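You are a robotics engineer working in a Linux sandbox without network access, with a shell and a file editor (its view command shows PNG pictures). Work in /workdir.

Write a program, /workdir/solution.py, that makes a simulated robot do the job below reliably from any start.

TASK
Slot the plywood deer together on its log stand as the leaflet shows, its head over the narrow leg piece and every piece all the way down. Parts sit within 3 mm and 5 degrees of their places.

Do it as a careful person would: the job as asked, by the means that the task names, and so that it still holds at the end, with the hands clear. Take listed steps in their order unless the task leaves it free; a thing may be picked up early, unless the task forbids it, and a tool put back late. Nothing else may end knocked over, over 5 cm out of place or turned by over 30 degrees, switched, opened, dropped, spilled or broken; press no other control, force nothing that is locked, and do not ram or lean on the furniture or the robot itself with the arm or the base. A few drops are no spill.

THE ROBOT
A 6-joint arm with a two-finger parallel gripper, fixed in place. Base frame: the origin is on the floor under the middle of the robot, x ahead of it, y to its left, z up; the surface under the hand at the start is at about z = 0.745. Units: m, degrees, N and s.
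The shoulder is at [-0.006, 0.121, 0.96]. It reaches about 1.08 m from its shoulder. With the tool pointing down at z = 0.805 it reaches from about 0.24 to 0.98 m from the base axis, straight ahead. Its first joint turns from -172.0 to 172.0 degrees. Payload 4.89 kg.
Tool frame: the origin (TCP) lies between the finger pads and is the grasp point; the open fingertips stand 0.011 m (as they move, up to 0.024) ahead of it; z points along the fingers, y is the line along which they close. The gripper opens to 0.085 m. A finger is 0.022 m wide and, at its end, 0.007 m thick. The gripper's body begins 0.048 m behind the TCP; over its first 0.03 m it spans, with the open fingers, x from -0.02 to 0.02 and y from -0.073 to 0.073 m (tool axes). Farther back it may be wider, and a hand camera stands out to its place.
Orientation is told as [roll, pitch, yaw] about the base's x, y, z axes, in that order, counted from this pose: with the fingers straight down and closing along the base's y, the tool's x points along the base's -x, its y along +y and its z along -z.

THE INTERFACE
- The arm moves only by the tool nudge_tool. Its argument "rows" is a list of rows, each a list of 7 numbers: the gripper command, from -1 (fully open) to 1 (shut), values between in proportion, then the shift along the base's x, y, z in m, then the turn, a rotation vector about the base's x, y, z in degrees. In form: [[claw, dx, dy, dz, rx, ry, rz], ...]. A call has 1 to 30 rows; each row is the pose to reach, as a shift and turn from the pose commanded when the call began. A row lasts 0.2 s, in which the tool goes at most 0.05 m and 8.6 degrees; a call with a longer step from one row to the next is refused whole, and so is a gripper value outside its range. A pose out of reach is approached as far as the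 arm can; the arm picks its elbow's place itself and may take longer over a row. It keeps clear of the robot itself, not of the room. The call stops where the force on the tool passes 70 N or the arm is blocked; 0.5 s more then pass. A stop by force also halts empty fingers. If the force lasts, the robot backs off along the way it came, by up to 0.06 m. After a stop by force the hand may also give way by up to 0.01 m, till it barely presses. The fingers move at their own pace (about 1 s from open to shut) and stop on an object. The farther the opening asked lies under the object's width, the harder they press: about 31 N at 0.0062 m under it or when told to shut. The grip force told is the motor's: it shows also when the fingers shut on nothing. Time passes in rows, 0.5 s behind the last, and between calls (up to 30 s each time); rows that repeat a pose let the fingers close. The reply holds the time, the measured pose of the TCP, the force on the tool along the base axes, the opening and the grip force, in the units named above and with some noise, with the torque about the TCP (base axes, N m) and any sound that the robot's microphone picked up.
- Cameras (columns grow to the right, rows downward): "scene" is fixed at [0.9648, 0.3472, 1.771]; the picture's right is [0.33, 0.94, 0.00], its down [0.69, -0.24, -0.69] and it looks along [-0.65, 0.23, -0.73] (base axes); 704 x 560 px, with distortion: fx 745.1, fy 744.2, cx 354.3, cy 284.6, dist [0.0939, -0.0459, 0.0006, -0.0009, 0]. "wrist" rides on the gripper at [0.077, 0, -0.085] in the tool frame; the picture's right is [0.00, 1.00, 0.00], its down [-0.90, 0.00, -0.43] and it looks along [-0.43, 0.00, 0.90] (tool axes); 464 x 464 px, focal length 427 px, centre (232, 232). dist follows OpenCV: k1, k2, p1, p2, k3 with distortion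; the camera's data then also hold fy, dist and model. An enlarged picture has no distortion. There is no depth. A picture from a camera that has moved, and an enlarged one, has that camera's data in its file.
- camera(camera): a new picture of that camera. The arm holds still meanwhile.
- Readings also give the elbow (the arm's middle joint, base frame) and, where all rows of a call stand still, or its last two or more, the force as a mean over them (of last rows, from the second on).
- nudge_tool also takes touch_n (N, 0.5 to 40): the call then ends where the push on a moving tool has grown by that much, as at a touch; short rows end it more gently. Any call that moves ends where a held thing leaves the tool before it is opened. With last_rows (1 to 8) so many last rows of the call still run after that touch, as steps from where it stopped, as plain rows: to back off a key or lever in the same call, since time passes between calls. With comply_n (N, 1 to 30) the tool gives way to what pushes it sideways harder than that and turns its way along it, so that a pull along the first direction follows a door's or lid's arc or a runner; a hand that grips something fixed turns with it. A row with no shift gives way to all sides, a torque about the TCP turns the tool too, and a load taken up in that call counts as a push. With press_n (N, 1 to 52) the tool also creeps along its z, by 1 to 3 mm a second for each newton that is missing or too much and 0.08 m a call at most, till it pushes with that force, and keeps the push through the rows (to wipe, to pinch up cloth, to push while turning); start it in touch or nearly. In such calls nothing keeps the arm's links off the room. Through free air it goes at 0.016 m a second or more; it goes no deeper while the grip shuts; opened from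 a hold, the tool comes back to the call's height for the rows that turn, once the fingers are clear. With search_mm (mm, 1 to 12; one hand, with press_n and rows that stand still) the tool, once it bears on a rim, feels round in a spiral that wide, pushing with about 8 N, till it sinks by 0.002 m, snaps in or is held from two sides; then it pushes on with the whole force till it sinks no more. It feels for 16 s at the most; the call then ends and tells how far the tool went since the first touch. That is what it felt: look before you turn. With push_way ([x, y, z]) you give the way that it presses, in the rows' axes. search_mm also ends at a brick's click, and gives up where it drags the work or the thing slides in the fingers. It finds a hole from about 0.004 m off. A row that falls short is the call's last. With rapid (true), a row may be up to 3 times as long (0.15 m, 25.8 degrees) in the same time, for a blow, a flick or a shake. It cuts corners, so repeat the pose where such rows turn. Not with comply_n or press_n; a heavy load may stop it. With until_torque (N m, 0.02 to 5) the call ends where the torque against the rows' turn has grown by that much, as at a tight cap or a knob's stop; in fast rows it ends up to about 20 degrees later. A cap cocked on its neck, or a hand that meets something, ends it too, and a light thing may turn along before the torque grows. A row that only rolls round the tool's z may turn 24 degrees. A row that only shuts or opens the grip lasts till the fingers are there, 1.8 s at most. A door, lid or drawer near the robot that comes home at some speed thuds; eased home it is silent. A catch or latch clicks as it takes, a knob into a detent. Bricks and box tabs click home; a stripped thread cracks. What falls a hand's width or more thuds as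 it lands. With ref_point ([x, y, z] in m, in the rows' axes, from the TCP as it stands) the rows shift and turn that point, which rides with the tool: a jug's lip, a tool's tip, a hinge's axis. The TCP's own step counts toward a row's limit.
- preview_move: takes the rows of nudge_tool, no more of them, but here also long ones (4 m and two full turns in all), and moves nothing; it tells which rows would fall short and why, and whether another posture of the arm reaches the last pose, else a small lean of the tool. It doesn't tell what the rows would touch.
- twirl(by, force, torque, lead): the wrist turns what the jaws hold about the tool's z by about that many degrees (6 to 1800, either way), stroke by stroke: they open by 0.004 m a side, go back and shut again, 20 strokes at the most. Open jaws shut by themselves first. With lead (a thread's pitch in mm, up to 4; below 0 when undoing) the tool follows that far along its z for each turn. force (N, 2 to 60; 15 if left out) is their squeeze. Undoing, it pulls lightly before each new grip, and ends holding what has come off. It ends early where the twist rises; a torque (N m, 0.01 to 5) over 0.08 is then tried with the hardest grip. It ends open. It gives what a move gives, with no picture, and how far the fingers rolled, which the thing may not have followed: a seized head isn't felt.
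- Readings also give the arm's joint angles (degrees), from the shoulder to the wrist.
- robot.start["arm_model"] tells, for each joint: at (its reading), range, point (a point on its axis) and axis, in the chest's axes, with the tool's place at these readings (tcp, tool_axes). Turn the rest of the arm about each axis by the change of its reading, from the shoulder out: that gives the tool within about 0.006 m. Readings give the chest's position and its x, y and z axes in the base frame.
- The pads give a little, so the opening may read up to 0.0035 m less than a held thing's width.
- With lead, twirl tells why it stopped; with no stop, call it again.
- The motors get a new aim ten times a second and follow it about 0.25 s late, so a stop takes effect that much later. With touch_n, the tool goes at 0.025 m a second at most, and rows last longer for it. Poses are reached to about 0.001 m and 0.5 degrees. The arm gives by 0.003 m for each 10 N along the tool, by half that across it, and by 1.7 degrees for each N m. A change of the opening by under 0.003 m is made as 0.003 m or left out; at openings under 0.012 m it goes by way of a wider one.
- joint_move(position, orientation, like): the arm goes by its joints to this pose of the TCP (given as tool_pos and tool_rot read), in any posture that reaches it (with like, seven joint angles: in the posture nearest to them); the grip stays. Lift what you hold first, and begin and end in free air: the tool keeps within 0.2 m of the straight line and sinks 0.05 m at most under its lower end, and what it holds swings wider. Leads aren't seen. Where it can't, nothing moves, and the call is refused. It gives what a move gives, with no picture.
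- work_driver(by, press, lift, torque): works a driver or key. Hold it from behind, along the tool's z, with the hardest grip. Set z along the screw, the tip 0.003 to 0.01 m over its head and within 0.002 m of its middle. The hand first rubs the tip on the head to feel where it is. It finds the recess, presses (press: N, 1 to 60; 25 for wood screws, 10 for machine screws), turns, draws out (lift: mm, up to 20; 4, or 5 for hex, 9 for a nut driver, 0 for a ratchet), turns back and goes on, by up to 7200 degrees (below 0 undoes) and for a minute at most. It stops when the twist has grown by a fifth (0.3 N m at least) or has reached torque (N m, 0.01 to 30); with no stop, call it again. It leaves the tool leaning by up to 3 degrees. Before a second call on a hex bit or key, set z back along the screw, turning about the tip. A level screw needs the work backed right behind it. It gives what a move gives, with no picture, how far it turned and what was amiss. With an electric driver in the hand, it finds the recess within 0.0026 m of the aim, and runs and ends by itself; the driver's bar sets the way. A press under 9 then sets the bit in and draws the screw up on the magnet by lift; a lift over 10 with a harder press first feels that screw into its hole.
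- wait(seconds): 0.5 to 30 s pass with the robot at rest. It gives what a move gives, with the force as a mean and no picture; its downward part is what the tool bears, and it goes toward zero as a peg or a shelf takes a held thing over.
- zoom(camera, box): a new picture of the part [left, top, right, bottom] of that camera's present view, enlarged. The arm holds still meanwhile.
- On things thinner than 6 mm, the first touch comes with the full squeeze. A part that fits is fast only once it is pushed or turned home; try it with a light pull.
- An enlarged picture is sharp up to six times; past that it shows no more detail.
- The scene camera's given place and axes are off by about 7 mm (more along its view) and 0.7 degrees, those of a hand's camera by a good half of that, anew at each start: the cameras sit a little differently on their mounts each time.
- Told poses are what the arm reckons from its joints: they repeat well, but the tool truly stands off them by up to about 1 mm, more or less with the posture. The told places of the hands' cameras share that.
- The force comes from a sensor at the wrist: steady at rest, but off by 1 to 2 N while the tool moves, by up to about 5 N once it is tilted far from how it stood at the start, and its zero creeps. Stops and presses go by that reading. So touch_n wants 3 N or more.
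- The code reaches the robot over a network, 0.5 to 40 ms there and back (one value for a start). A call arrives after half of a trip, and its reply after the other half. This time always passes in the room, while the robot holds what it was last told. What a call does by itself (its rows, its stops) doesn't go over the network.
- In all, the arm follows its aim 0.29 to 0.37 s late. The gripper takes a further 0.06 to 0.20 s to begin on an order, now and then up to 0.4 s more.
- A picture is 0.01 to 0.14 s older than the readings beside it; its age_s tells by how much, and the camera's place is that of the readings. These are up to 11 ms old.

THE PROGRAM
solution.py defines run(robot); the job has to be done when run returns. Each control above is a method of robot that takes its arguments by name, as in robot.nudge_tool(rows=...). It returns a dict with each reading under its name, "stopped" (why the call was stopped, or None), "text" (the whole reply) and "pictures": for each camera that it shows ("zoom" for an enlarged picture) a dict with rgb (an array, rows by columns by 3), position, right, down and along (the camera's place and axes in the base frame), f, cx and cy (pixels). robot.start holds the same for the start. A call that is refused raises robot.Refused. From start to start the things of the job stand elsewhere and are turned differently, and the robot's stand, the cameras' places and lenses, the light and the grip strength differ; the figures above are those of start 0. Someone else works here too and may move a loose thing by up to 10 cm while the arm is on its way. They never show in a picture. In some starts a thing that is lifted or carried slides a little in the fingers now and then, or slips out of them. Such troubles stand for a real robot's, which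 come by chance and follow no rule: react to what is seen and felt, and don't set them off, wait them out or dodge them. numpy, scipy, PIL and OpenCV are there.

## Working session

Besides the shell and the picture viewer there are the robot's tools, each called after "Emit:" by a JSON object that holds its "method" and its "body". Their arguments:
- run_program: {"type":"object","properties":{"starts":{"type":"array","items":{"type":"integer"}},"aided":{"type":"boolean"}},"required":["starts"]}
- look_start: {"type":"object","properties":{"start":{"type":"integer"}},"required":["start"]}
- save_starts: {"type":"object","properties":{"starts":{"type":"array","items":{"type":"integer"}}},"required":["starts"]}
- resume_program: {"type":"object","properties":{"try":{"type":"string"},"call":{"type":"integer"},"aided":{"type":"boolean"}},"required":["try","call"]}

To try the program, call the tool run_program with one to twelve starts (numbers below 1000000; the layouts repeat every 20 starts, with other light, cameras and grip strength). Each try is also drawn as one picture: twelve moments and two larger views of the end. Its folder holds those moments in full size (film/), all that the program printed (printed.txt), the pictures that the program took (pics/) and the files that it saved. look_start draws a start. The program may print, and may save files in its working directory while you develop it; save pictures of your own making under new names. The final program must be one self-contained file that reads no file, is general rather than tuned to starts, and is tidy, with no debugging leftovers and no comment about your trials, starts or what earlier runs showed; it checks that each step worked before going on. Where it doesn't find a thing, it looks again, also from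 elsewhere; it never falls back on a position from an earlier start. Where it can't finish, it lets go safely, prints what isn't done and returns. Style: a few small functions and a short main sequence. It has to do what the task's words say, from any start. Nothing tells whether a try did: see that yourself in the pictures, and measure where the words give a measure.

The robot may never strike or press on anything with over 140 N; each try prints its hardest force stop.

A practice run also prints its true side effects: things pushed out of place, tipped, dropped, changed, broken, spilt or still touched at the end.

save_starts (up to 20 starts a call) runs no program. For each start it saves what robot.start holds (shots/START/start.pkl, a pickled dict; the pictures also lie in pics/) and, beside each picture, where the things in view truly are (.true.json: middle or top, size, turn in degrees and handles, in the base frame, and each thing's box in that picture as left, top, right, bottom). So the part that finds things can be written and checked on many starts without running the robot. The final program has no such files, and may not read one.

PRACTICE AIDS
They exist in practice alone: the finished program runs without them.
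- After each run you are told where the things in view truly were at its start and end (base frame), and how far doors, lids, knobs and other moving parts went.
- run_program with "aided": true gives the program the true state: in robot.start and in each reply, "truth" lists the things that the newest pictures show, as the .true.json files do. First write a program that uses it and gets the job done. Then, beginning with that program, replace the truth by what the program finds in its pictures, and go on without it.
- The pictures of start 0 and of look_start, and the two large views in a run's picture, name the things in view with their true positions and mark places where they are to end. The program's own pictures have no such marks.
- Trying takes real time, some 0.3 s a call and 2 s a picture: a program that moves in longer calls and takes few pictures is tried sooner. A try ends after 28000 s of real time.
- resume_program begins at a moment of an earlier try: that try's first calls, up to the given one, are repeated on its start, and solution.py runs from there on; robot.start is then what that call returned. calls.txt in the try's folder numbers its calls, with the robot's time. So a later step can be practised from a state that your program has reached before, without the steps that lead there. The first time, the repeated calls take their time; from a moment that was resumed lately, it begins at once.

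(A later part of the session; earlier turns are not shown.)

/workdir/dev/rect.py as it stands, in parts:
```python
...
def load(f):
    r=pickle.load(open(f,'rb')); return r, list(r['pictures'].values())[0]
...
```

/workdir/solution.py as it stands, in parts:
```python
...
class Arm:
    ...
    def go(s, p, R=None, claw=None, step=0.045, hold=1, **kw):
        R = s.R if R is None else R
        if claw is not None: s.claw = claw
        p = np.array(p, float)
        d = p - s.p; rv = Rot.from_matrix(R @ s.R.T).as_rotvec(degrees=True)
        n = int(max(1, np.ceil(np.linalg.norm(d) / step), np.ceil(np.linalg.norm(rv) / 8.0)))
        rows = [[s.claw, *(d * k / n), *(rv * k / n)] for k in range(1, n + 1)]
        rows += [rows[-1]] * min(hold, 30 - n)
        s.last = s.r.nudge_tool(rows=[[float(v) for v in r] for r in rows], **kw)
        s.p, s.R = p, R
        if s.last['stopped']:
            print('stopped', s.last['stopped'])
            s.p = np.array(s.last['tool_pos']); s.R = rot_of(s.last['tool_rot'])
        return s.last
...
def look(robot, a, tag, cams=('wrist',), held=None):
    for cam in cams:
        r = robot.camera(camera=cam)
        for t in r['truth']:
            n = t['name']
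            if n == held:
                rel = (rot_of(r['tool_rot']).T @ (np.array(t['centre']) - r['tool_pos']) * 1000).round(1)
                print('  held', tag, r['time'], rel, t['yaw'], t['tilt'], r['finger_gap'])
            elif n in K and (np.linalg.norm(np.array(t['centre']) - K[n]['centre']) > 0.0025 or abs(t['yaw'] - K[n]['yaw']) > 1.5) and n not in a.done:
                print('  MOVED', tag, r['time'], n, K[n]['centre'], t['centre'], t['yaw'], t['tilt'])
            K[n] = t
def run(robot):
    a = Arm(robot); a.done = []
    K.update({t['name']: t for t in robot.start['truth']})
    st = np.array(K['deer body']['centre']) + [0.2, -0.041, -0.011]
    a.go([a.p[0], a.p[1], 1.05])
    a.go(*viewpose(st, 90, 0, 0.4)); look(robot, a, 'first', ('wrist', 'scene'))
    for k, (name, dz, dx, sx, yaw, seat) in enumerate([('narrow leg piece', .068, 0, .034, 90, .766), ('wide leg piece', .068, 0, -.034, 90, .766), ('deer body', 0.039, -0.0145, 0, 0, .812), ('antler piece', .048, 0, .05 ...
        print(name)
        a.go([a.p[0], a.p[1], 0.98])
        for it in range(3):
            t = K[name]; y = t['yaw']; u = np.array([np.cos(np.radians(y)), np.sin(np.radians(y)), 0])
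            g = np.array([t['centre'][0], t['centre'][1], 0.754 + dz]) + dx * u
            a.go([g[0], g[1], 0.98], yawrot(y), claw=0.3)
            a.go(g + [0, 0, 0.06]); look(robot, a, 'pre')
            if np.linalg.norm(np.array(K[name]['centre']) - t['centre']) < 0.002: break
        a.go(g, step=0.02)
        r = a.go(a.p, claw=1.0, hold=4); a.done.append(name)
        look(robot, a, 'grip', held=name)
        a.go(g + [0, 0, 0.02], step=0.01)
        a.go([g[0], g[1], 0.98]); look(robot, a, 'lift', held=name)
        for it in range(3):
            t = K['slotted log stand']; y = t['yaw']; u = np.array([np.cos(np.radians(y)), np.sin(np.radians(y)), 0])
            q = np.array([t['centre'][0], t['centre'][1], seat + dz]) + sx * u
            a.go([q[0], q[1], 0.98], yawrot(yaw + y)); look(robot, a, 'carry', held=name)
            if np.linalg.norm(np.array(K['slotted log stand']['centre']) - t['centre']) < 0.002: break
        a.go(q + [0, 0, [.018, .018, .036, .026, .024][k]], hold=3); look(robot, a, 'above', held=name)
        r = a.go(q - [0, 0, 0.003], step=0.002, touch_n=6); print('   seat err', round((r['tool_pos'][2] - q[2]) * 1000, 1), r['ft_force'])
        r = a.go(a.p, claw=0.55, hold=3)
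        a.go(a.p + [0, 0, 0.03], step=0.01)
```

Emit:
{"method": "run_program", "body": {"starts": [1,2,3,4,5,6,7,8,9,10,11,12], "aided": true}}

```text
start 1: the program crashed; ended at 14 s after 11 calls; force stops 0; side effects: deer fore is still touched; picture: runs/008_start1/film.png
truly, at the start (base frame, m): narrow leg piece middle [0.13, 0.665, 0.793], turned 0.0 degrees; wide leg piece middle [0.47, 0.77, 0.793], turned 0.0 degrees; deer body middle [0.1, 0.77, 0.791], turned 0.0 degrees; antler piece middle [0.535, 0.665, 0.784], turned 0.0 degrees; deer tail middle [0.44, 0.645, 0.773], turned 0.0 degrees
truly, at the end (base frame, m): narrow leg piece middle [0.13, 0.665, 0.793], turned 0.0 degrees; wide leg piece middle [0.47, 0.77, 0.793], turned 0.0 degrees; deer body middle [0.1, 0.77, 0.791], turned 0.0 degrees; antler piece middle [0.535, 0.665, 0.784], turned 0.0 degrees; deer tail middle [0.44, 0.645, 0.773], turned 0.0 degrees; deer kit board middle [0.3, 0.695, 0.754], turned 0.0 degrees; slotted log stand middle [0.3, 0.729, 0.767], turned 0.0 degrees; deer leaflet middle [0.377, 0.984, 0.878], turned 2.0 degrees
narrow leg piece
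Traceback (most recent call last):
  File "solution.py", line 67, in run
    look(robot, a, 'grip', held=name)
    ~~~~^^^^^^^^^^^^^^^^^^^^^^^^^^^^^
  File "solution.py", line 45, in look
    rel = (rot_of(r['tool_rot']).T @ (np.array(t['centre']) - r['tool_pos']) * 1000).round(1)
                  ~^^^^^^^^^^^^
KeyError: 'tool_rot'

start 2: the program crashed; ended at 15 s after 11 calls; force stops 0; side effects: deer fore is still touched; picture: runs/008_start2/film.png
truly, at the start (base frame, m): narrow leg piece middle [0.03, 0.715, 0.793], turned 0.0 degrees; wide leg piece middle [0.37, 0.82, 0.793], turned 0.0 degrees; deer body middle [0.0, 0.82, 0.791], turned 0.0 degrees; antler piece middle [0.435, 0.715, 0.784], turned 0.0 degrees; deer tail middle [0.34, 0.695, 0.773], turned 0.0 degrees
truly, at the end (base frame, m): narrow leg piece middle [0.03, 0.715, 0.793], turned 0.0 degrees; wide leg piece middle [0.37, 0.82, 0.793], turned 0.0 degrees; deer body middle [0.0, 0.82, 0.791], turned 0.0 degrees; antler piece middle [0.435, 0.715, 0.784], turned 0.0 degrees; deer kit board middle [0.2, 0.745, 0.754], turned 0.0 degrees; slotted log stand middle [0.2, 0.779, 0.767], turned 0.0 degrees; deer leaflet middle [0.2, 1.035, 0.878], turned 0.0 degrees
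narrow leg piece
Traceback (most recent call last):
  File "solution.py", line 67, in run
    look(robot, a, 'grip', held=name)
    ~~~~^^^^^^^^^^^^^^^^^^^^^^^^^^^^^
  File "solution.py", line 45, in look
    rel = (rot_of(r['tool_rot']).T @ (np.array(t['centre']) - r['tool_pos']) * 1000).round(1)
                  ~^^^^^^^^^^^^
KeyError: 'tool_rot'

start 3: the program crashed; ended at 14 s after 11 calls; force stops 0; side effects: deer fore is still touched; picture: runs/008_start3/film.png
truly, at the start (base frame, m): narrow leg piece middle [0.18, 0.665, 0.793], turned 0.0 degrees; wide leg piece middle [0.52, 0.77, 0.793], turned 0.0 degrees; deer body middle [0.15, 0.77, 0.791], turned 0.0 degrees; antler piece middle [0.585, 0.665, 0.784], turned 0.0 degrees; deer tail middle [0.49, 0.645, 0.773], turned 0.0 degrees
truly, at the end (base frame, m): narrow leg piece middle [0.18, 0.666, 0.793], turned 0.0 degrees; wide leg piece middle [0.52, 0.77, 0.793], turned 0.0 degrees; deer body middle [0.15, 0.77, 0.791], turned 0.0 degrees; antler piece middle [0.585, 0.665, 0.784], turned 0.0 degrees; deer tail middle [0.49, 0.645, 0.773], turned 0.0 degrees; deer kit board middle [0.35, 0.695, 0.754], turned 0.0 degrees; slotted log stand middle [0.35, 0.729, 0.767], turned 0.0 degrees; deer leaflet middle [0.359, 0.996, 0.878], turned 0.0 degrees
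narrow leg piece
Traceback (most recent call last):
  File "solution.py", line 67, in run
    look(robot, a, 'grip', held=name)
    ~~~~^^^^^^^^^^^^^^^^^^^^^^^^^^^^^
  File "solution.py", line 45, in look
    rel = (rot_of(r['tool_rot']).T @ (np.array(t['centre']) - r['tool_pos']) * 1000).round(1)
                  ~^^^^^^^^^^^^
KeyError: 'tool_rot'

start 4: the program crashed; ended at 14 s after 11 calls; force stops 0; side effects: deer fore is still touched; picture: runs/008_start4/film.png
truly, at the start (base frame, m): narrow leg piece middle [0.03, 0.615, 0.793], turned 0.0 degrees; wide leg piece middle [0.37, 0.72, 0.793], turned 0.0 degrees; deer body middle [0.0, 0.72, 0.791], turned 0.0 degrees; antler piece middle [0.435, 0.615, 0.784], turned 0.0 degrees; deer tail middle [0.34, 0.595, 0.773], turned 0.0 degrees; slotted log stand middle [0.2, 0.679, 0.767], turned 0.0 degrees; deer kit board middle [0.2, 0.645, 0.754], turned 0.0 degrees
truly, at the end (base frame, m): narrow leg piece middle [0.03, 0.615, 0.793], turned 0.0 degrees; wide leg piece middle [0.37, 0.72, 0.793], turned 0.0 degrees; deer body middle [0.0, 0.72, 0.791], turned 0.0 degrees; antler piece middle [0.435, 0.615, 0.784], turned 0.0 degrees; deer tail middle [0.34, 0.595, 0.773], turned 0.0 degrees; deer kit board middle [0.2, 0.645, 0.754], turned 0.0 degrees; slotted log stand middle [0.2, 0.679, 0.767], turned 0.0 degrees; deer leaflet middle [0.179, 0.942, 0.878], turned 1.0 degrees
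narrow leg piece
Traceback (most recent call last):
  File "solution.py", line 67, in run
    look(robot, a, 'grip', held=name)
    ~~~~^^^^^^^^^^^^^^^^^^^^^^^^^^^^^
  File "solution.py", line 45, in look
    rel = (rot_of(r['tool_rot']).T @ (np.array(t['centre']) - r['tool_pos']) * 1000).round(1)
                  ~^^^^^^^^^^^^
KeyError: 'tool_rot'

start 5: the program crashed; ended at 14 s after 11 calls; force stops 0; side effects: deer fore is still touched; picture: runs/008_start5/film.png
truly, at the start (base frame, m): narrow leg piece middle [0.13, 0.665, 0.793], turned 0.0 degrees; wide leg piece middle [0.47, 0.77, 0.793], turned 0.0 degrees; deer body middle [0.1, 0.77, 0.791], turned 0.0 degrees; antler piece middle [0.535, 0.665, 0.784], turned 0.0 degrees; deer tail middle [0.44, 0.645, 0.773], turned 0.0 degrees; deer kit board middle [0.3, 0.695, 0.754], turned 0.0 degrees; slotted log stand middle [0.3, 0.729, 0.767], turned 0.0 degrees
truly, at the end (base frame, m): narrow leg piece middle [0.13, 0.665, 0.793], turned 0.0 degrees; wide leg piece middle [0.47, 0.77, 0.793], turned 0.0 degrees; deer body middle [0.1, 0.77, 0.791], turned 0.0 degrees; antler piece middle [0.535, 0.665, 0.784], turned 0.0 degrees; deer tail middle [0.44, 0.645, 0.773], turned 0.0 degrees; deer kit board middle [0.3, 0.695, 0.754], turned 0.0 degrees; slotted log stand middle [0.3, 0.729, 0.767], turned 0.0 degrees; deer leaflet middle [0.369, 0.991, 0.878], turned 1.0 degrees
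narrow leg piece
Traceback (most recent call last):
  File "solution.py", line 67, in run
    look(robot, a, 'grip', held=name)
    ~~~~^^^^^^^^^^^^^^^^^^^^^^^^^^^^^
  File "solution.py", line 45, in look
    rel = (rot_of(r['tool_rot']).T @ (np.array(t['centre']) - r['tool_pos']) * 1000).round(1)
                  ~^^^^^^^^^^^^
KeyError: 'tool_rot'

start 6: the program crashed; ended at 15 s after 11 calls; force stops 0; side effects: deer fore is still touched; picture: runs/008_start6/film.png
truly, at the start (base frame, m): narrow leg piece middle [0.03, 0.665, 0.793], turned 0.0 degrees; wide leg piece middle [0.37, 0.77, 0.793], turned 0.0 degrees; deer body middle [0.0, 0.77, 0.791], turned 0.0 degrees; antler piece middle [0.435, 0.665, 0.784], turned 0.0 degrees; deer tail middle [0.34, 0.645, 0.773], turned 0.0 degrees; deer kit board middle [0.2, 0.695, 0.754], turned 0.0 degrees; slotted log stand middle [0.2, 0.729, 0.767], turned 0.0 degrees
truly, at the end (base frame, m): narrow leg piece middle [0.03, 0.665, 0.793], turned 0.0 degrees; wide leg piece middle [0.37, 0.77, 0.793], turned 0.0 degrees; deer body middle [0.0, 0.77, 0.791], turned 0.0 degrees; deer kit board middle [0.2, 0.695, 0.754], turned 0.0 degrees; slotted log stand middle [0.2, 0.729, 0.767], turned 0.0 degrees; deer leaflet middle [0.21, 0.987, 0.878], turned 0.0 degrees
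narrow leg piece
Traceback (most recent call last):
  File "solution.py", line 67, in run
    look(robot, a, 'grip', held=name)
    ~~~~^^^^^^^^^^^^^^^^^^^^^^^^^^^^^
  File "solution.py", line 45, in look
    rel = (rot_of(r['tool_rot']).T @ (np.array(t['centre']) - r['tool_pos']) * 1000).round(1)
                  ~^^^^^^^^^^^^
KeyError: 'tool_rot'

start 7: the program crashed; ended at 14 s after 11 calls; force stops 0; side effects: deer fore is still touched; picture: runs/008_start7/film.png
truly, at the start (base frame, m): narrow leg piece middle [0.18, 0.615, 0.793], turned 0.0 degrees; wide leg piece middle [0.52, 0.72, 0.793], turned 0.0 degrees; deer body middle [0.15, 0.72, 0.791], turned 0.0 degrees; antler piece middle [0.585, 0.615, 0.784], turned 0.0 degrees; deer tail middle [0.49, 0.595, 0.773], turned 0.0 degrees
truly, at the end (base frame, m): narrow leg piece middle [0.18, 0.615, 0.793], turned 0.0 degrees; wide leg piece middle [0.52, 0.72, 0.793], turned 0.0 degrees; deer body middle [0.15, 0.72, 0.791], turned 0.0 degrees; antler piece middle [0.585, 0.615, 0.784], turned 0.0 degrees; deer kit board middle [0.35, 0.645, 0.754], turned 0.0 degrees; slotted log stand middle [0.35, 0.679, 0.767], turned 0.0 degrees; deer leaflet middle [0.288, 0.941, 0.878], turned -1.0 degrees
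narrow leg piece
Traceback (most recent call last):
  File "solution.py", line 67, in run
    look(robot, a, 'grip', held=name)
    ~~~~^^^^^^^^^^^^^^^^^^^^^^^^^^^^^
  File "solution.py", line 45, in look
    rel = (rot_of(r['tool_rot']).T @ (np.array(t['centre']) - r['tool_pos']) * 1000).round(1)
                  ~^^^^^^^^^^^^
KeyError: 'tool_rot'

start 8: the program crashed; ended at 15 s after 11 calls; force stops 0; side effects: deer fore is still touched; picture: runs/008_start8/film.png
truly, at the start (base frame, m): narrow leg piece middle [0.13, 0.615, 0.793], turned 0.0 degrees; wide leg piece middle [0.47, 0.72, 0.793], turned 0.0 degrees; deer body middle [0.1, 0.72, 0.791], turned 0.0 degrees; antler piece middle [0.535, 0.615, 0.784], turned 0.0 degrees; deer tail middle [0.44, 0.595, 0.773], turned 0.0 degrees; deer kit board middle [0.3, 0.645, 0.754], turned 0.0 degrees; slotted log stand middle [0.3, 0.679, 0.767], turned 0.0 degrees
truly, at the end (base frame, m): narrow leg piece middle [0.13, 0.616, 0.793], turned 0.0 degrees; wide leg piece middle [0.47, 0.72, 0.793], turned 0.0 degrees; deer body middle [0.1, 0.72, 0.791], turned 0.0 degrees; antler piece middle [0.535, 0.615, 0.784], turned 0.0 degrees; deer tail middle [0.44, 0.595, 0.773], turned 0.0 degrees; deer kit board middle [0.3, 0.645, 0.754], turned 0.0 degrees; slotted log stand middle [0.3, 0.679, 0.767], turned 0.0 degrees; deer leaflet middle [0.3, 0.939, 0.878], turned 2.0 degrees
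narrow leg piece
Traceback (most recent call last):
  File "solution.py", line 67, in run
    look(robot, a, 'grip', held=name)
    ~~~~^^^^^^^^^^^^^^^^^^^^^^^^^^^^^
  File "solution.py", line 45, in look
    rel = (rot_of(r['tool_rot']).T @ (np.array(t['centre']) - r['tool_pos']) * 1000).round(1)
                  ~^^^^^^^^^^^^
KeyError: 'tool_rot'

start 9: the program crashed; ended at 15 s after 11 calls; force stops 0; side effects: deer fore is still touched; picture: runs/008_start9/film.png
truly, at the start (base frame, m): narrow leg piece middle [0.23, 0.615, 0.793], turned 0.0 degrees; wide leg piece middle [0.57, 0.72, 0.793], turned 0.0 degrees; deer body middle [0.2, 0.72, 0.791], turned 0.0 degrees; antler piece middle [0.635, 0.615, 0.784], turned 0.0 degrees; deer tail middle [0.54, 0.595, 0.773], turned 0.0 degrees
truly, at the end (base frame, m): narrow leg piece middle [0.23, 0.615, 0.793], turned 0.0 degrees; wide leg piece middle [0.57, 0.72, 0.793], turned 0.0 degrees; deer body middle [0.2, 0.72, 0.791], turned 0.0 degrees; antler piece middle [0.635, 0.615, 0.784], turned 0.0 degrees; deer tail middle [0.54, 0.595, 0.773], turned 0.0 degrees; deer kit board middle [0.4, 0.645, 0.754], turned 0.0 degrees; slotted log stand middle [0.4, 0.679, 0.767], turned 0.0 degrees; deer leaflet middle [0.397, 0.936, 0.878], turned 0.0 degrees
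narrow leg piece
Traceback (most recent call last):
  File "solution.py", line 67, in run
    look(robot, a, 'grip', held=name)
    ~~~~^^^^^^^^^^^^^^^^^^^^^^^^^^^^^
  File "solution.py", line 45, in look
    rel = (rot_of(r['tool_rot']).T @ (np.array(t['centre']) - r['tool_pos']) * 1000).round(1)
                  ~^^^^^^^^^^^^
KeyError: 'tool_rot'

start 10: the program crashed; ended at 15 s after 11 calls; force stops 0; side effects: deer fore is still touched; picture: runs/008_start10/film.png
truly, at the start (base frame, m): narrow leg piece middle [0.13, 0.615, 0.793], turned 0.0 degrees; wide leg piece middle [0.47, 0.72, 0.793], turned 0.0 degrees; deer body middle [0.1, 0.72, 0.791], turned 0.0 degrees; antler piece middle [0.535, 0.615, 0.784], turned 0.0 degrees; deer tail middle [0.44, 0.595, 0.773], turned 0.0 degrees
truly, at the end (base frame, m): narrow leg piece middle [0.13, 0.615, 0.793], turned 0.0 degrees; wide leg piece middle [0.47, 0.72, 0.793], turned 0.0 degrees; deer body middle [0.1, 0.72, 0.791], turned 0.0 degrees; antler piece middle [0.535, 0.615, 0.784], turned 0.0 degrees; deer tail middle [0.44, 0.595, 0.773], turned 0.0 degrees; deer kit board middle [0.3, 0.645, 0.754], turned 0.0 degrees; slotted log stand middle [0.3, 0.679, 0.767], turned 0.0 degrees; deer leaflet middle [0.309, 0.937, 0.878], turned 3.0 degrees
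narrow leg piece
Traceback (most recent call last):
  File "solution.py", line 67, in run
    look(robot, a, 'grip', held=name)
    ~~~~^^^^^^^^^^^^^^^^^^^^^^^^^^^^^
  File "solution.py", line 45, in look
    rel = (rot_of(r['tool_rot']).T @ (np.array(t['centre']) - r['tool_pos']) * 1000).round(1)
                  ~^^^^^^^^^^^^
KeyError: 'tool_rot'

start 11: the program crashed; ended at 15 s after 11 calls; force stops 0; side effects: deer fore is still touched; picture: runs/008_start11/film.png
truly, at the start (base frame, m): narrow leg piece middle [0.18, 0.615, 0.793], turned 0.0 degrees; wide leg piece middle [0.52, 0.72, 0.793], turned 0.0 degrees; deer body middle [0.15, 0.72, 0.791], turned 0.0 degrees; antler piece middle [0.585, 0.615, 0.784], turned 0.0 degrees; deer tail middle [0.49, 0.595, 0.773], turned 0.0 degrees
truly, at the end (base frame, m): narrow leg piece middle [0.18, 0.615, 0.793], turned 0.0 degrees; wide leg piece middle [0.52, 0.72, 0.793], turned 0.0 degrees; deer body middle [0.15, 0.72, 0.791], turned 0.0 degrees; antler piece middle [0.585, 0.615, 0.784], turned 0.0 degrees; deer kit board middle [0.35, 0.645, 0.754], turned 0.0 degrees; slotted log stand middle [0.35, 0.679, 0.767], turned 0.0 degrees; deer leaflet middle [0.376, 0.934, 0.878], turned 2.0 degrees
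narrow leg piece
Traceback (most recent call last):
  File "solution.py", line 67, in run
    look(robot, a, 'grip', held=name)
    ~~~~^^^^^^^^^^^^^^^^^^^^^^^^^^^^^
  File "solution.py", line 45, in look
    rel = (rot_of(r['tool_rot']).T @ (np.array(t['centre']) - r['tool_pos']) * 1000).round(1)
                  ~^^^^^^^^^^^^
KeyError: 'tool_rot'

start 12: the program crashed; ended at 14 s after 11 calls; force stops 0; side effects: deer fore is still touched; picture: runs/008_start12/film.png
truly, at the start (base frame, m): narrow leg piece middle [0.13, 0.615, 0.793], turned 0.0 degrees; wide leg piece middle [0.47, 0.72, 0.793], turned 0.0 degrees; deer body middle [0.1, 0.72, 0.791], turned 0.0 degrees; antler piece middle [0.535, 0.615, 0.784], turned 0.0 degrees; deer tail middle [0.44, 0.595, 0.773], turned 0.0 degrees
truly, at the end (base frame, m): narrow leg piece middle [0.13, 0.615, 0.793], turned 0.0 degrees; deer body middle [0.1, 0.72, 0.791], turned 0.0 degrees; deer tail middle [0.44, 0.595, 0.773], turned 0.0 degrees; deer kit board middle [0.3, 0.645, 0.754], turned 0.0 degrees; slotted log stand middle [0.3, 0.679, 0.767], turned 0.0 degrees; deer leaflet middle [0.23, 0.937, 0.878], turned 0.0 degrees
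narrow leg piece
Traceback (most recent call last):
  File "solution.py", line 67, in run
    look(robot, a, 'grip', held=name)
    ~~~~^^^^^^^^^^^^^^^^^^^^^^^^^^^^^
  File "solution.py", line 45, in look
    rel = (rot_of(r['tool_rot']).T @ (np.array(t['centre']) - r['tool_pos']) * 1000).round(1)
                  ~^^^^^^^^^^^^
KeyError: 'tool_rot'
```

```bash
cd /workdir; sed -i "s/rel = (rot_of(r\['tool_rot'\])/r = a.last; rel = (rot_of(r['tool_rot'])/; s/print('  MOVED', tag, r\['time'\]/print('  MOVED', tag, a.last['time']/" solution.py
# print only unusual in-hand readings
python3 - <<'EOF'
s=open('/workdir/solution.py').read()
s=s.replace("                print('  held', tag, r['time'], rel, t['yaw'], t['tilt'], r['finger_gap'])","                if tag == 'grip': a.rel = rel\n                if np.abs(rel - a.rel).max() > 1.4 or t['tilt'] > 0.5: print('  HELD', n, tag, r['time'], rel - a.rel, t['yaw'], t['tilt'], r['finger_gap'])")
s=s.replace("        print(name)\n","")
s=s.replace("print('   seat err', round((r['tool_pos'][2] - q[2]) * 1000, 1), r['ft_force'])","print(k, 'seat', round((r['tool_pos'][2] - q[2]) * 1000, 1), r['ft_force'][2], end='; ')")
s=s.replace("            print('stopped', s.last['stopped'])","            if 'as much as' not in s.last['stopped']: print('stopped', s.last['time'], s.last['stopped'])")
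open('/workdir/solution.py','w').write(s)
EOF
```

```text
(no output)
```

Emit:
{"method": "run_program", "body": {"starts": [1], "aided": true}}

```text
start 1: the program ran to its end; ended at 128 s after 89 calls; force stops 0; side effects: none; picture: runs/009_start1/film.png
truly, at the start (base frame, m): narrow leg piece middle [0.13, 0.665, 0.793], turned 0.0 degrees; wide leg piece middle [0.47, 0.77, 0.793], turned 0.0 degrees; deer body middle [0.1, 0.77, 0.791], turned 0.0 degrees; antler piece middle [0.535, 0.665, 0.784], turned 0.0 degrees; deer tail middle [0.44, 0.645, 0.773], turned 0.0 degrees
truly, at the end (base frame, m): narrow leg piece middle [0.334, 0.729, 0.805], turned 90.0 degrees; wide leg piece middle [0.266, 0.729, 0.805], turned 90.0 degrees; deer body middle [0.314, 0.729, 0.849], turned 0.0 degrees; antler piece middle [0.357, 0.729, 0.895], turned 90.0 degrees; deer tail middle [0.248, 0.729, 0.845], turned 90.0 degrees; slotted log stand middle [0.3, 0.729, 0.767], turned 0.0 degrees; deer kit board middle [0.3, 0.695, 0.754], turned 0.0 degrees; deer leaflet middle [0.377, 0.984, 0.878], turned 2.0 degrees
0 seat -0.2 4.9; 1 seat 11.8 -1.1; 2 seat 0.6 0.6; 3 seat -0.2 1.6;   HELD deer tail carry 118.9 [-0.5 -0.4  0.4] 90.0 1 0.006
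  HELD deer tail above 120.6 [-0.1 -0.4 -0.1] 90.0 1 0.006
4 seat -1.0 5.0;
```

Emit:
{"method": "run_program", "body": {"starts": [2,3,4,5,6,7,8,9,10,11], "aided": true}}

```text
start 2: the program ran to its end; ended at 129 s after 89 calls; force stops 0; side effects: none; picture: runs/010_start2/film.png
truly, at the start (base frame, m): narrow leg piece middle [0.03, 0.715, 0.793], turned 0.0 degrees; wide leg piece middle [0.37, 0.82, 0.793], turned 0.0 degrees; deer body middle [0.0, 0.82, 0.791], turned 0.0 degrees; antler piece middle [0.435, 0.715, 0.784], turned 0.0 degrees; deer tail middle [0.34, 0.695, 0.773], turned 0.0 degrees
truly, at the end (base frame, m): narrow leg piece middle [0.234, 0.778, 0.805], turned 90.0 degrees; wide leg piece middle [0.166, 0.779, 0.805], turned 89.0 degrees; deer body middle [-0.008, 0.82, 0.791], turned 0.0 degrees; antler piece middle [0.258, 0.777, 0.81], turned 90.0 degrees; deer tail middle [0.085, 0.727, 0.766], turned -149.0 degrees; slotted log stand middle [0.2, 0.778, 0.767], turned 0.0 degrees; deer kit board middle [0.2, 0.745, 0.754], turned 0.0 degrees; deer leaflet middle [0.2, 1.035, 0.878], turned 0.0 degrees
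0 seat 11.9 0.6; 1 seat 0.6 1.9; stopped 65.3 stopped in row 4: the held thing left the tool; the commanded pose is now the measured one
  HELD deer body lift 67.0 [ 8.000e+00 -1.000e-01  1.876e+02] 0.0 0 0.0
  HELD deer body carry 68.9 [222.1  41.9 187.3] 0.0 0 0.0
  HELD deer body above 70.9 [222.8  43.1  94.8] 0.0 0 0.0
2 seat -3.0 1.3; 3 seat -3.5 1.2; 4 seat -3.5 0.4;

start 3: the program ran to its end; ended at 120 s after 89 calls; force stops 0; side effects: none; picture: runs/010_start3/film.png
truly, at the start (base frame, m): narrow leg piece middle [0.18, 0.665, 0.793], turned 0.0 degrees; wide leg piece middle [0.52, 0.77, 0.793], turned 0.0 degrees; deer body middle [0.15, 0.77, 0.791], turned 0.0 degrees; antler piece middle [0.585, 0.665, 0.784], turned 0.0 degrees; deer tail middle [0.49, 0.645, 0.773], turned 0.0 degrees
truly, at the end (base frame, m): narrow leg piece middle [0.383, 0.727, 0.805], turned 90.0 degrees; wide leg piece middle [0.299, 0.736, 0.819], turned 100.0 degrees; deer body middle [0.425, 0.727, 0.83], turned -1.0 degrees; antler piece middle [0.39, 0.518, 0.775], turned 86.0 degrees; deer tail middle [0.294, 0.734, 0.875], turned 93.0 degrees; slotted log stand middle [0.35, 0.726, 0.767], turned 0.0 degrees; deer kit board middle [0.35, 0.692, 0.754], turned 0.0 degrees; deer leaflet middle [0.359, 0.996, 0.878], turned 0.0 degrees
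  HELD narrow leg piece carry 20.7 [-0.5 -0.7  2.1] 90.0 0 0.006
  HELD narrow leg piece above 22.5 [-1.1 -0.4  2.4] 90.0 0 0.006
0 seat 1.4 1.0;   HELD wide leg piece grip 38.5 [0. 0. 0.] 1.0 1 0.0088
  HELD wide leg piece lift 41.6 [-0.6  2.2 -1.5] 10.0 4 0.006
  MOVED lift 41.6 antler piece [0.585, 0.664, 0.784] [0.585, 0.661, 0.784] 0.0 0
  MOVED lift 41.6 deer tail [0.49, 0.644, 0.773] [0.49, 0.641, 0.773] 0.0 0
  HELD wide leg piece carry 44.9 [-0.7  1.9  2.5] 99.0 1 0.006
  HELD wide leg piece above 46.8 [0.1 1.6 1.9] 99.0 1 0.006
1 seat 16.2 0.9;   HELD deer body grip 61.6 [0. 0. 0.] 0.0 1 0.006
  HELD deer body lift 64.8 [0.8 0.1 0.5] 0.0 1 0.006
  HELD deer body carry 66.6 [-0.2 -0.5  2.3] 0.0 3 0.006
  HELD deer body above 68.5 [-2.  -0.2  4.9] 0.0 12 0.006
2 seat 30.1 1.5;   HELD antler piece lift 86.0 [-0.2 -0.9  2.4] 0.0 3 0.006
  HELD antler piece carry 89.3 [ 0.  -0.9  1.8] 90.0 3 0.006
  HELD antler piece above 90.8 [ 0.4 -0.7  2. ] 90.0 3 0.006
3 seat -3.6 0.4;   HELD deer tail grip 107.7 [0. 0. 0.] 0.0 1 0.006
  HELD deer tail lift 110.8 [ 0.7 -0.1  0.9] 0.0 1 0.006
  HELD deer tail carry 114.1 [-0.1 -0.6  0.2] 90.0 1 0.006
4 seat 28.7 2.9;

start 4: the program ran to its end; ended at 119 s after 89 calls; force stops 0; side effects: none; picture: runs/010_start4/film.png
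truly, at the start (base frame, m): narrow leg piece middle [0.03, 0.615, 0.793], turned 0.0 degrees; wide leg piece middle [0.37, 0.72, 0.793], turned 0.0 degrees; deer body middle [0.0, 0.72, 0.791], turned 0.0 degrees; antler piece middle [0.435, 0.615, 0.784], turned 0.0 degrees; deer tail middle [0.34, 0.595, 0.773], turned 0.0 degrees; slotted log stand middle [0.2, 0.679, 0.767], turned 0.0 degrees; deer kit board middle [0.2, 0.645, 0.754], turned 0.0 degrees
truly, at the end (base frame, m): narrow leg piece middle [0.234, 0.679, 0.805], turned 90.0 degrees; wide leg piece middle [0.166, 0.679, 0.805], turned 90.0 degrees; deer body middle [0.214, 0.679, 0.849], turned 0.0 degrees; antler piece middle [0.413, 0.63, 0.784], turned 18.0 degrees; deer tail middle [0.148, 0.678, 0.844], turned 90.0 degrees; slotted log stand middle [0.2, 0.678, 0.767], turned 0.0 degrees; deer kit board middle [0.2, 0.645, 0.754], turned 0.0 degrees; deer leaflet middle [0.179, 0.942, 0.878], turned 1.0 degrees
  HELD narrow leg piece lift 17.4 [ 0.  -0.2  2.6] 0.0 0 0.0059
  HELD narrow leg piece carry 20.6 [ 0.8 -0.7  2.3] 90.0 0 0.0059
  HELD narrow leg piece above 22.5 [ 0.9 -0.7  2.9] 90.0 0 0.0059
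0 seat 15.4 -0.1; 1 seat 12.4 0.6;   HELD deer body lift 64.1 [-0.2  0.5  3.5] 0.0 3 0.0059
  HELD deer body carry 66.0 [-0.1  0.   3. ] 0.0 3 0.0059
  HELD deer body above 67.9 [-1.   0.2  3.6] 0.0 3 0.0059
2 seat 34.4 -0.5; stopped 85.9 stopped in row 6: the held thing left the tool; the commanded pose is now the measured one
  HELD antler piece carry 85.9 [-33.4 -40.7 178.1] 18.0 0 0.0
  HELD antler piece above 87.7 [ -95.8 -132.8  136.4] 18.0 0 0.0
3 seat -2.3 3.2;   HELD deer tail grip 103.4 [0. 0. 0.] 0.0 1 0.0059
  HELD deer tail lift 106.5 [-0.2 -0.8  1.3] 0.0 1 0.0059
  HELD deer tail carry 109.8 [-0.1  0.1  0.8] 90.0 1 0.0059
  HELD deer tail above 111.5 [-0.2  0.2  0.4] 90.0 1 0.0059
4 seat -0.9 4.9;

start 5: the program ran to its end; ended at 130 s after 89 calls; force stops 0; side effects: none; picture: runs/010_start5/film.png
truly, at the start (base frame, m): narrow leg piece middle [0.13, 0.665, 0.793], turned 0.0 degrees; wide leg piece middle [0.47, 0.77, 0.793], turned 0.0 degrees; deer body middle [0.1, 0.77, 0.791], turned 0.0 degrees; antler piece middle [0.535, 0.665, 0.784], turned 0.0 degrees; deer tail middle [0.44, 0.645, 0.773], turned 0.0 degrees; deer kit board middle [0.3, 0.695, 0.754], turned 0.0 degrees; slotted log stand middle [0.3, 0.729, 0.767], turned 0.0 degrees
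truly, at the end (base frame, m): narrow leg piece middle [0.334, 0.729, 0.805], turned 90.0 degrees; wide leg piece middle [0.266, 0.73, 0.805], turned 90.0 degrees; deer body middle [0.314, 0.729, 0.849], turned 0.0 degrees; antler piece middle [0.357, 0.729, 0.895], turned 90.0 degrees; deer tail middle [0.248, 0.73, 0.845], turned 90.0 degrees; slotted log stand middle [0.3, 0.729, 0.767], turned 0.0 degrees; deer kit board middle [0.3, 0.695, 0.754], turned 0.0 degrees; deer leaflet middle [0.369, 0.991, 0.878], turned 1.0 degrees
0 seat 0.2 1.1; 1 seat -0.2 5.7; 2 seat -0.4 5.0; 3 seat -0.8 4.5;   HELD deer tail grip 114.3 [0. 0. 0.] 0.0 1 0.006
  HELD deer tail lift 117.4 [ 0.1 -0.6  0.3] 0.0 1 0.006
  HELD deer tail carry 120.7 [-0.5 -0.4  0.5] 90.0 1 0.006
  HELD deer tail above 122.4 [-1.1  0.6  0.2] 90.0 1 0.006
4 seat -0.9 4.7;

start 6: the program ran to its end; ended at 131 s after 89 calls; force stops 0; side effects: none; picture: runs/010_start6/film.png
truly, at the start (base frame, m): narrow leg piece middle [0.03, 0.665, 0.793], turned 0.0 degrees; wide leg piece middle [0.37, 0.77, 0.793], turned 0.0 degrees; deer body middle [0.0, 0.77, 0.791], turned 0.0 degrees; antler piece middle [0.435, 0.665, 0.784], turned 0.0 degrees; deer tail middle [0.34, 0.645, 0.773], turned 0.0 degrees; deer kit board middle [0.2, 0.695, 0.754], turned 0.0 degrees; slotted log stand middle [0.2, 0.729, 0.767], turned 0.0 degrees
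truly, at the end (base frame, m): narrow leg piece middle [0.234, 0.73, 0.805], turned 90.0 degrees; wide leg piece middle [0.166, 0.73, 0.805], turned 90.0 degrees; deer body middle [0.214, 0.73, 0.849], turned 0.0 degrees; antler piece middle [0.257, 0.73, 0.895], turned 90.0 degrees; deer tail middle [0.148, 0.73, 0.844], turned 90.0 degrees; slotted log stand middle [0.2, 0.729, 0.767], turned 0.0 degrees; deer kit board middle [0.2, 0.695, 0.754], turned 0.0 degrees; deer leaflet middle [0.21, 0.987, 0.878], turned 0.0 degrees
0 seat 0.3 0.4; 1 seat -0.2 0.6; 2 seat -0.5 5.4; 3 seat -1.1 3.3; 4 seat -1.1 5.3;

start 7: the program ran to its end; ended at 130 s after 89 calls; force stops 0; side effects: none; picture: runs/010_start7/film.png
truly, at the start (base frame, m): narrow leg piece middle [0.18, 0.615, 0.793], turned 0.0 degrees; wide leg piece middle [0.52, 0.72, 0.793], turned 0.0 degrees; deer body middle [0.15, 0.72, 0.791], turned 0.0 degrees; antler piece middle [0.585, 0.615, 0.784], turned 0.0 degrees; deer tail middle [0.49, 0.595, 0.773], turned 0.0 degrees
truly, at the end (base frame, m): narrow leg piece middle [0.384, 0.679, 0.805], turned 90.0 degrees; wide leg piece middle [0.316, 0.679, 0.805], turned 90.0 degrees; deer body middle [0.365, 0.679, 0.849], turned 0.0 degrees; antler piece middle [0.407, 0.679, 0.895], turned 90.0 degrees; deer tail middle [0.298, 0.679, 0.845], turned 90.0 degrees; slotted log stand middle [0.35, 0.679, 0.767], turned 0.0 degrees; deer kit board middle [0.35, 0.645, 0.754], turned 0.0 degrees; deer leaflet middle [0.288, 0.941, 0.878], turned -1.0 degrees
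0 seat 0.1 0.5; 1 seat -0.6 4.9; 2 seat 0.2 1.0; 3 seat -1.3 4.0; 4 seat -1.1 3.8;

start 8: the program ran to its end; ended at 133 s after 89 calls; force stops 0; side effects: none; picture: runs/010_start8/film.png
truly, at the start (base frame, m): narrow leg piece middle [0.13, 0.615, 0.793], turned 0.0 degrees; wide leg piece middle [0.47, 0.72, 0.793], turned 0.0 degrees; deer body middle [0.1, 0.72, 0.791], turned 0.0 degrees; antler piece middle [0.535, 0.615, 0.784], turned 0.0 degrees; deer tail middle [0.44, 0.595, 0.773], turned 0.0 degrees; deer kit board middle [0.3, 0.645, 0.754], turned 0.0 degrees; slotted log stand middle [0.3, 0.679, 0.767], turned 0.0 degrees
truly, at the end (base frame, m): narrow leg piece middle [0.334, 0.679, 0.805], turned 90.0 degrees; wide leg piece middle [0.266, 0.679, 0.805], turned 90.0 degrees; deer body middle [0.315, 0.679, 0.849], turned 0.0 degrees; antler piece middle [0.357, 0.679, 0.895], turned 90.0 degrees; deer tail middle [0.248, 0.68, 0.844], turned 90.0 degrees; slotted log stand middle [0.3, 0.679, 0.767], turned 0.0 degrees; deer kit board middle [0.3, 0.645, 0.754], turned 0.0 degrees; deer leaflet middle [0.3, 0.939, 0.878], turned 2.0 degrees
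  HELD narrow leg piece carry 21.6 [ 0.4 -1.8 -0.1] 90.0 0 0.006
0 seat -0.3 5.4; 1 seat -0.3 1.7; 2 seat -0.1 2.0; 3 seat -1.4 3.2;   HELD deer tail grip 117.0 [0. 0. 0.] 0.0 1 0.006
  HELD deer tail carry 123.6 [-0.2  0.   0.5] 90.0 1 0.006
4 seat -1.0 5.7;

start 9: the program ran to its end; ended at 131 s after 89 calls; force stops 0; side effects: none; picture: runs/010_start9/film.png
truly, at the start (base frame, m): narrow leg piece middle [0.23, 0.615, 0.793], turned 0.0 degrees; wide leg piece middle [0.57, 0.72, 0.793], turned 0.0 degrees; deer body middle [0.2, 0.72, 0.791], turned 0.0 degrees; antler piece middle [0.635, 0.615, 0.784], turned 0.0 degrees; deer tail middle [0.54, 0.595, 0.773], turned 0.0 degrees
truly, at the end (base frame, m): narrow leg piece middle [0.434, 0.68, 0.805], turned 90.0 degrees; wide leg piece middle [0.366, 0.68, 0.805], turned 90.0 degrees; deer body middle [0.415, 0.68, 0.849], turned 0.0 degrees; antler piece middle [0.457, 0.679, 0.895], turned 90.0 degrees; deer tail middle [0.348, 0.68, 0.844], turned 90.0 degrees; slotted log stand middle [0.4, 0.679, 0.767], turned 0.0 degrees; deer kit board middle [0.4, 0.645, 0.754], turned 0.0 degrees; deer leaflet middle [0.397, 0.936, 0.878], turned 0.0 degrees
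0 seat -0.1 0.7; 1 seat -0.2 0.9; 2 seat -0.8 4.6; 3 seat -1.4 3.8; 4 seat -1.0 4.9;

start 10: the program ran to its end; ended at 134 s after 89 calls; force stops 0; side effects: none; picture: runs/010_start10/film.png
truly, at the start (base frame, m): narrow leg piece middle [0.13, 0.615, 0.793], turned 0.0 degrees; wide leg piece middle [0.47, 0.72, 0.793], turned 0.0 degrees; deer body middle [0.1, 0.72, 0.791], turned 0.0 degrees; antler piece middle [0.535, 0.615, 0.784], turned 0.0 degrees; deer tail middle [0.44, 0.595, 0.773], turned 0.0 degrees
truly, at the end (base frame, m): narrow leg piece middle [0.334, 0.679, 0.805], turned 90.0 degrees; wide leg piece middle [0.266, 0.68, 0.805], turned 90.0 degrees; deer body middle [0.314, 0.679, 0.849], turned -1.0 degrees; antler piece middle [0.357, 0.679, 0.895], turned 89.0 degrees; deer tail middle [0.248, 0.68, 0.844], turned 90.0 degrees; slotted log stand middle [0.3, 0.679, 0.767], turned 0.0 degrees; deer kit board middle [0.3, 0.645, 0.754], turned 0.0 degrees; deer leaflet middle [0.309, 0.937, 0.878], turned 3.0 degrees
0 seat 0.4 0.8; 1 seat -0.3 1.2; 2 seat 0.1 1.6; 3 seat -1.3 3.5; 4 seat -0.9 6.0;

start 11: the program ran to its end; ended at 133 s after 89 calls; force stops 0; side effects: none; picture: runs/010_start11/film.png
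truly, at the start (base frame, m): narrow leg piece middle [0.18, 0.615, 0.793], turned 0.0 degrees; wide leg piece middle [0.52, 0.72, 0.793], turned 0.0 degrees; deer body middle [0.15, 0.72, 0.791], turned 0.0 degrees; antler piece middle [0.585, 0.615, 0.784], turned 0.0 degrees; deer tail middle [0.49, 0.595, 0.773], turned 0.0 degrees
truly, at the end (base frame, m): narrow leg piece middle [0.384, 0.68, 0.805], turned 90.0 degrees; wide leg piece middle [0.316, 0.68, 0.805], turned 90.0 degrees; deer body middle [0.365, 0.679, 0.849], turned 0.0 degrees; antler piece middle [0.407, 0.679, 0.895], turned 90.0 degrees; deer tail middle [0.298, 0.68, 0.845], turned 90.0 degrees; slotted log stand middle [0.35, 0.679, 0.767], turned 0.0 degrees; deer kit board middle [0.35, 0.645, 0.754], turned 0.0 degrees; deer leaflet middle [0.376, 0.934, 0.878], turned 2.0 degrees
0 seat -0.1 0.9; 1 seat 0.3 1.0; 2 seat -0.5 0.6; 3 seat -0.9 4.8; 4 seat -0.6 5.3;
```

```bash
cd /workdir; sed -n 18,40p runs/010_start3/calls.txt | tr '\n' ';'; ls runs/010_start3/pics | tr '\n' ' '; for f in runs/010_start3/pics/0{1,2,3}*wrist.json; do python3 -c "
import json,sys,numpy as np
d=json.load(open('$f')); print('$f'[-14:],d['position'],round(np.degrees(np.arctan2(d['right'][1],d['right'][0]))-90,1))"; done
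```

```text
18 22.5 s camera;19 25.5 s nudge_tool;20 27.1 s nudge_tool;21 28.8 s nudge_tool;22 30.2 s nudge_tool;23 33.1 s nudge_tool;24 34.6 s nudge_tool;25 34.6 s camera;26 36.2 s nudge_tool;27 38.5 s nudge_tool;28 38.5 s camera;29 40.0 s nudge_tool;30 41.6 s nudge_tool;31 41.6 s camera;32 44.9 s nudge_tool;33 44.9 s camera;34 46.8 s nudge_tool;35 46.8 s camera;36 48.2 s nudge_tool;37 49.9 s nudge_tool;38 51.5 s nudge_tool;39 53.0 s nudge_tool;40 56.4 s nudge_tool;000_scene.json 000_scene.png 000_wrist.json 000_wrist.png 003_wrist.json 003_wrist.png 004_scene.json 004_scene.png 009_wrist.json 009_wrist.png 012_wrist.json 012_wrist.png 016_wrist.json 016_wrist.png 018_wrist.json 018_wrist.png 021_wrist.json 021_wrist.png 030_wrist.json 030_wrist.png 033_wrist.json 033_wrist.png 037_wrist.json 037_wrist.png 039_wrist.json 039_wrist.png 042_wrist.json 042_wrist.png 050_wrist.json 050_wrist.png 054_wrist.json 054_wrist.png 058_wrist.json 058_wrist.png 060_wrist.json 060_wrist.png 062_wrist.json 062_wrist.png 071_wrist.json 071_wrist.png 075_wrist.json 075_wrist.png 078_wrist.json 078_wrist.png 081_wrist.json 081_wrist.png 083_wrist.json 083_wrist.png 092_wrist.json 092_wrist.png 095_wrist.json 095_wrist.png 099_wrist.json 099_wrist.png 101_wrist.json 101_wrist.png 104_wrist.json 104_wrist.png 012_wrist.json [0.1037, 0.6642, 0.9061] 0.2
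016_wrist.json [0.1035, 0.664, 1.0647] 0.2
018_wrist.json [0.3843, 0.6515, 1.0646] 89.8
021_wrist.json [0.3845, 0.6518, 0.9369] 89.8
030_wrist.json [0.4294, 0.7511, 0.9665] 9.4
033_wrist.json [0.4289, 0.7537, 0.9062] 8.6
037_wrist.json [0.4297, 0.7511, 1.0635] 9.4
039_wrist.json [0.3141, 0.6439, 1.0636] -260.7
```

View /workdir/runs/010_start4/film.png

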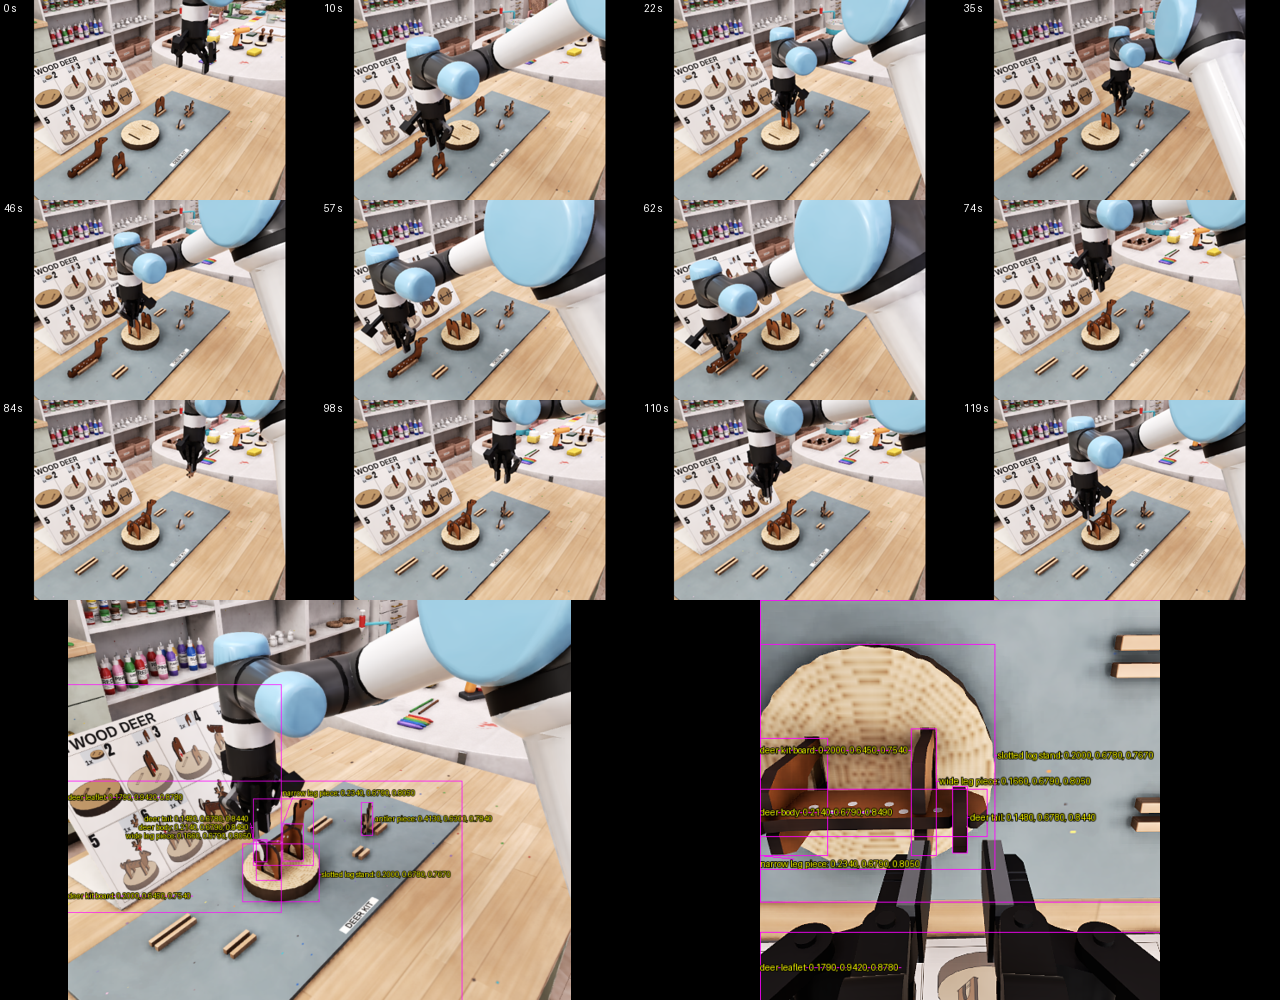

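```bash
cd /workdir; cp solution.py dev/aided1.py; cat dev/base.py > solution.py; cat >> solution.py <<'EOF'
def run(robot):
    print(robot.start['text']); print({k: v for k, v in robot.start.items() if k not in ('text', 'pictures', 'arm_model', 'truth')})
EOF
```

```text
(no output)
```

Emit:
{"method": "resume_program", "body": {"try": "runs/010_start3", "call": 23}}

```text
start 3: the program ran to its end; ended at 33 s after 0 calls; force stops 0; side effects: none; picture: runs/011_start3/film.png
truly, at the start (base frame, m): narrow leg piece middle [0.18, 0.665, 0.793], turned 0.0 degrees; wide leg piece middle [0.52, 0.77, 0.793], turned 0.0 degrees; deer body middle [0.15, 0.77, 0.791], turned 0.0 degrees; antler piece middle [0.585, 0.665, 0.784], turned 0.0 degrees; deer tail middle [0.49, 0.645, 0.773], turned 0.0 degrees
truly, at the end (base frame, m): narrow leg piece middle [0.384, 0.73, 0.805], turned 90.0 degrees; wide leg piece middle [0.52, 0.77, 0.793], turned 0.0 degrees; deer body middle [0.15, 0.77, 0.791], turned 0.0 degrees; antler piece middle [0.585, 0.665, 0.784], turned 0.0 degrees; deer tail middle [0.49, 0.645, 0.773], turned 0.0 degrees; slotted log stand middle [0.35, 0.729, 0.767], turned 0.0 degrees; deer kit board middle [0.35, 0.695, 0.754], turned 0.0 degrees; deer leaflet middle [0.359, 0.996, 0.878], turned 0.0 degrees
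time: 33.1
tool_pos: [0.5055, 0.7654, 0.9792]
tool_rot: [0.1, -0.2, 9.3]
ft_force: [0.3, -0.4, -0.1]
wrist_torque: [0.04, 0.05, -0.01]
finger_gap: 0.03
grip_force: 0.1
joint angles: [51.1, 70.5, 0.0, 1.9, 72.6, 90.0, 41.8]
elbow: [0.306, 0.316, 1.1019]
out of reach, approached as far as the arm can: row 11 (row 11: joint 3 at its end (1 is at the shoulder); short by 0.004 m and 2.0 degrees)
joints allow a turn about the tool's z of: [130.0, -210.0]
chest position: [-0.0, 0.0, 0.9599]
chest axes: [[1.0, 0.0, 0.0], [0.0, 1.0, 0.0], [0.0, 0.0, 1.0]]
{'stopped': None, 'time': 33.1, 'tool_pos': [0.5055, 0.7654, 0.9792], 'tool_rot': [0.1, -0.2, 9.3], 'ft_force': [0.3, -0.4, -0.1], 'wrist_torque': [0.04, 0.05, -0.01], 'finger_gap': 0.03, 'grip_force': 0.1, 'joint angles': [51.1, 70.5, 0.0, 1.9, 72.6, 90.0, 41.8], 'elbow': [0.306, 0.316, 1.1019], 'out of reach, approached as far as the arm can': 'row 11 (row 11: joint 3 at its end (1 is at the shoulder); short by 0.004 m and 2.0 degrees)', "joints allow a turn about the tool's z of": [130.0, -210.0], 'chest position': [-0.0, 0.0, 0.9599], 'chest axes': [[1.0, 0.0, 0.0], [0.0, 1.0, 0.0], [0.0, 0.0, 1.0]]}
```

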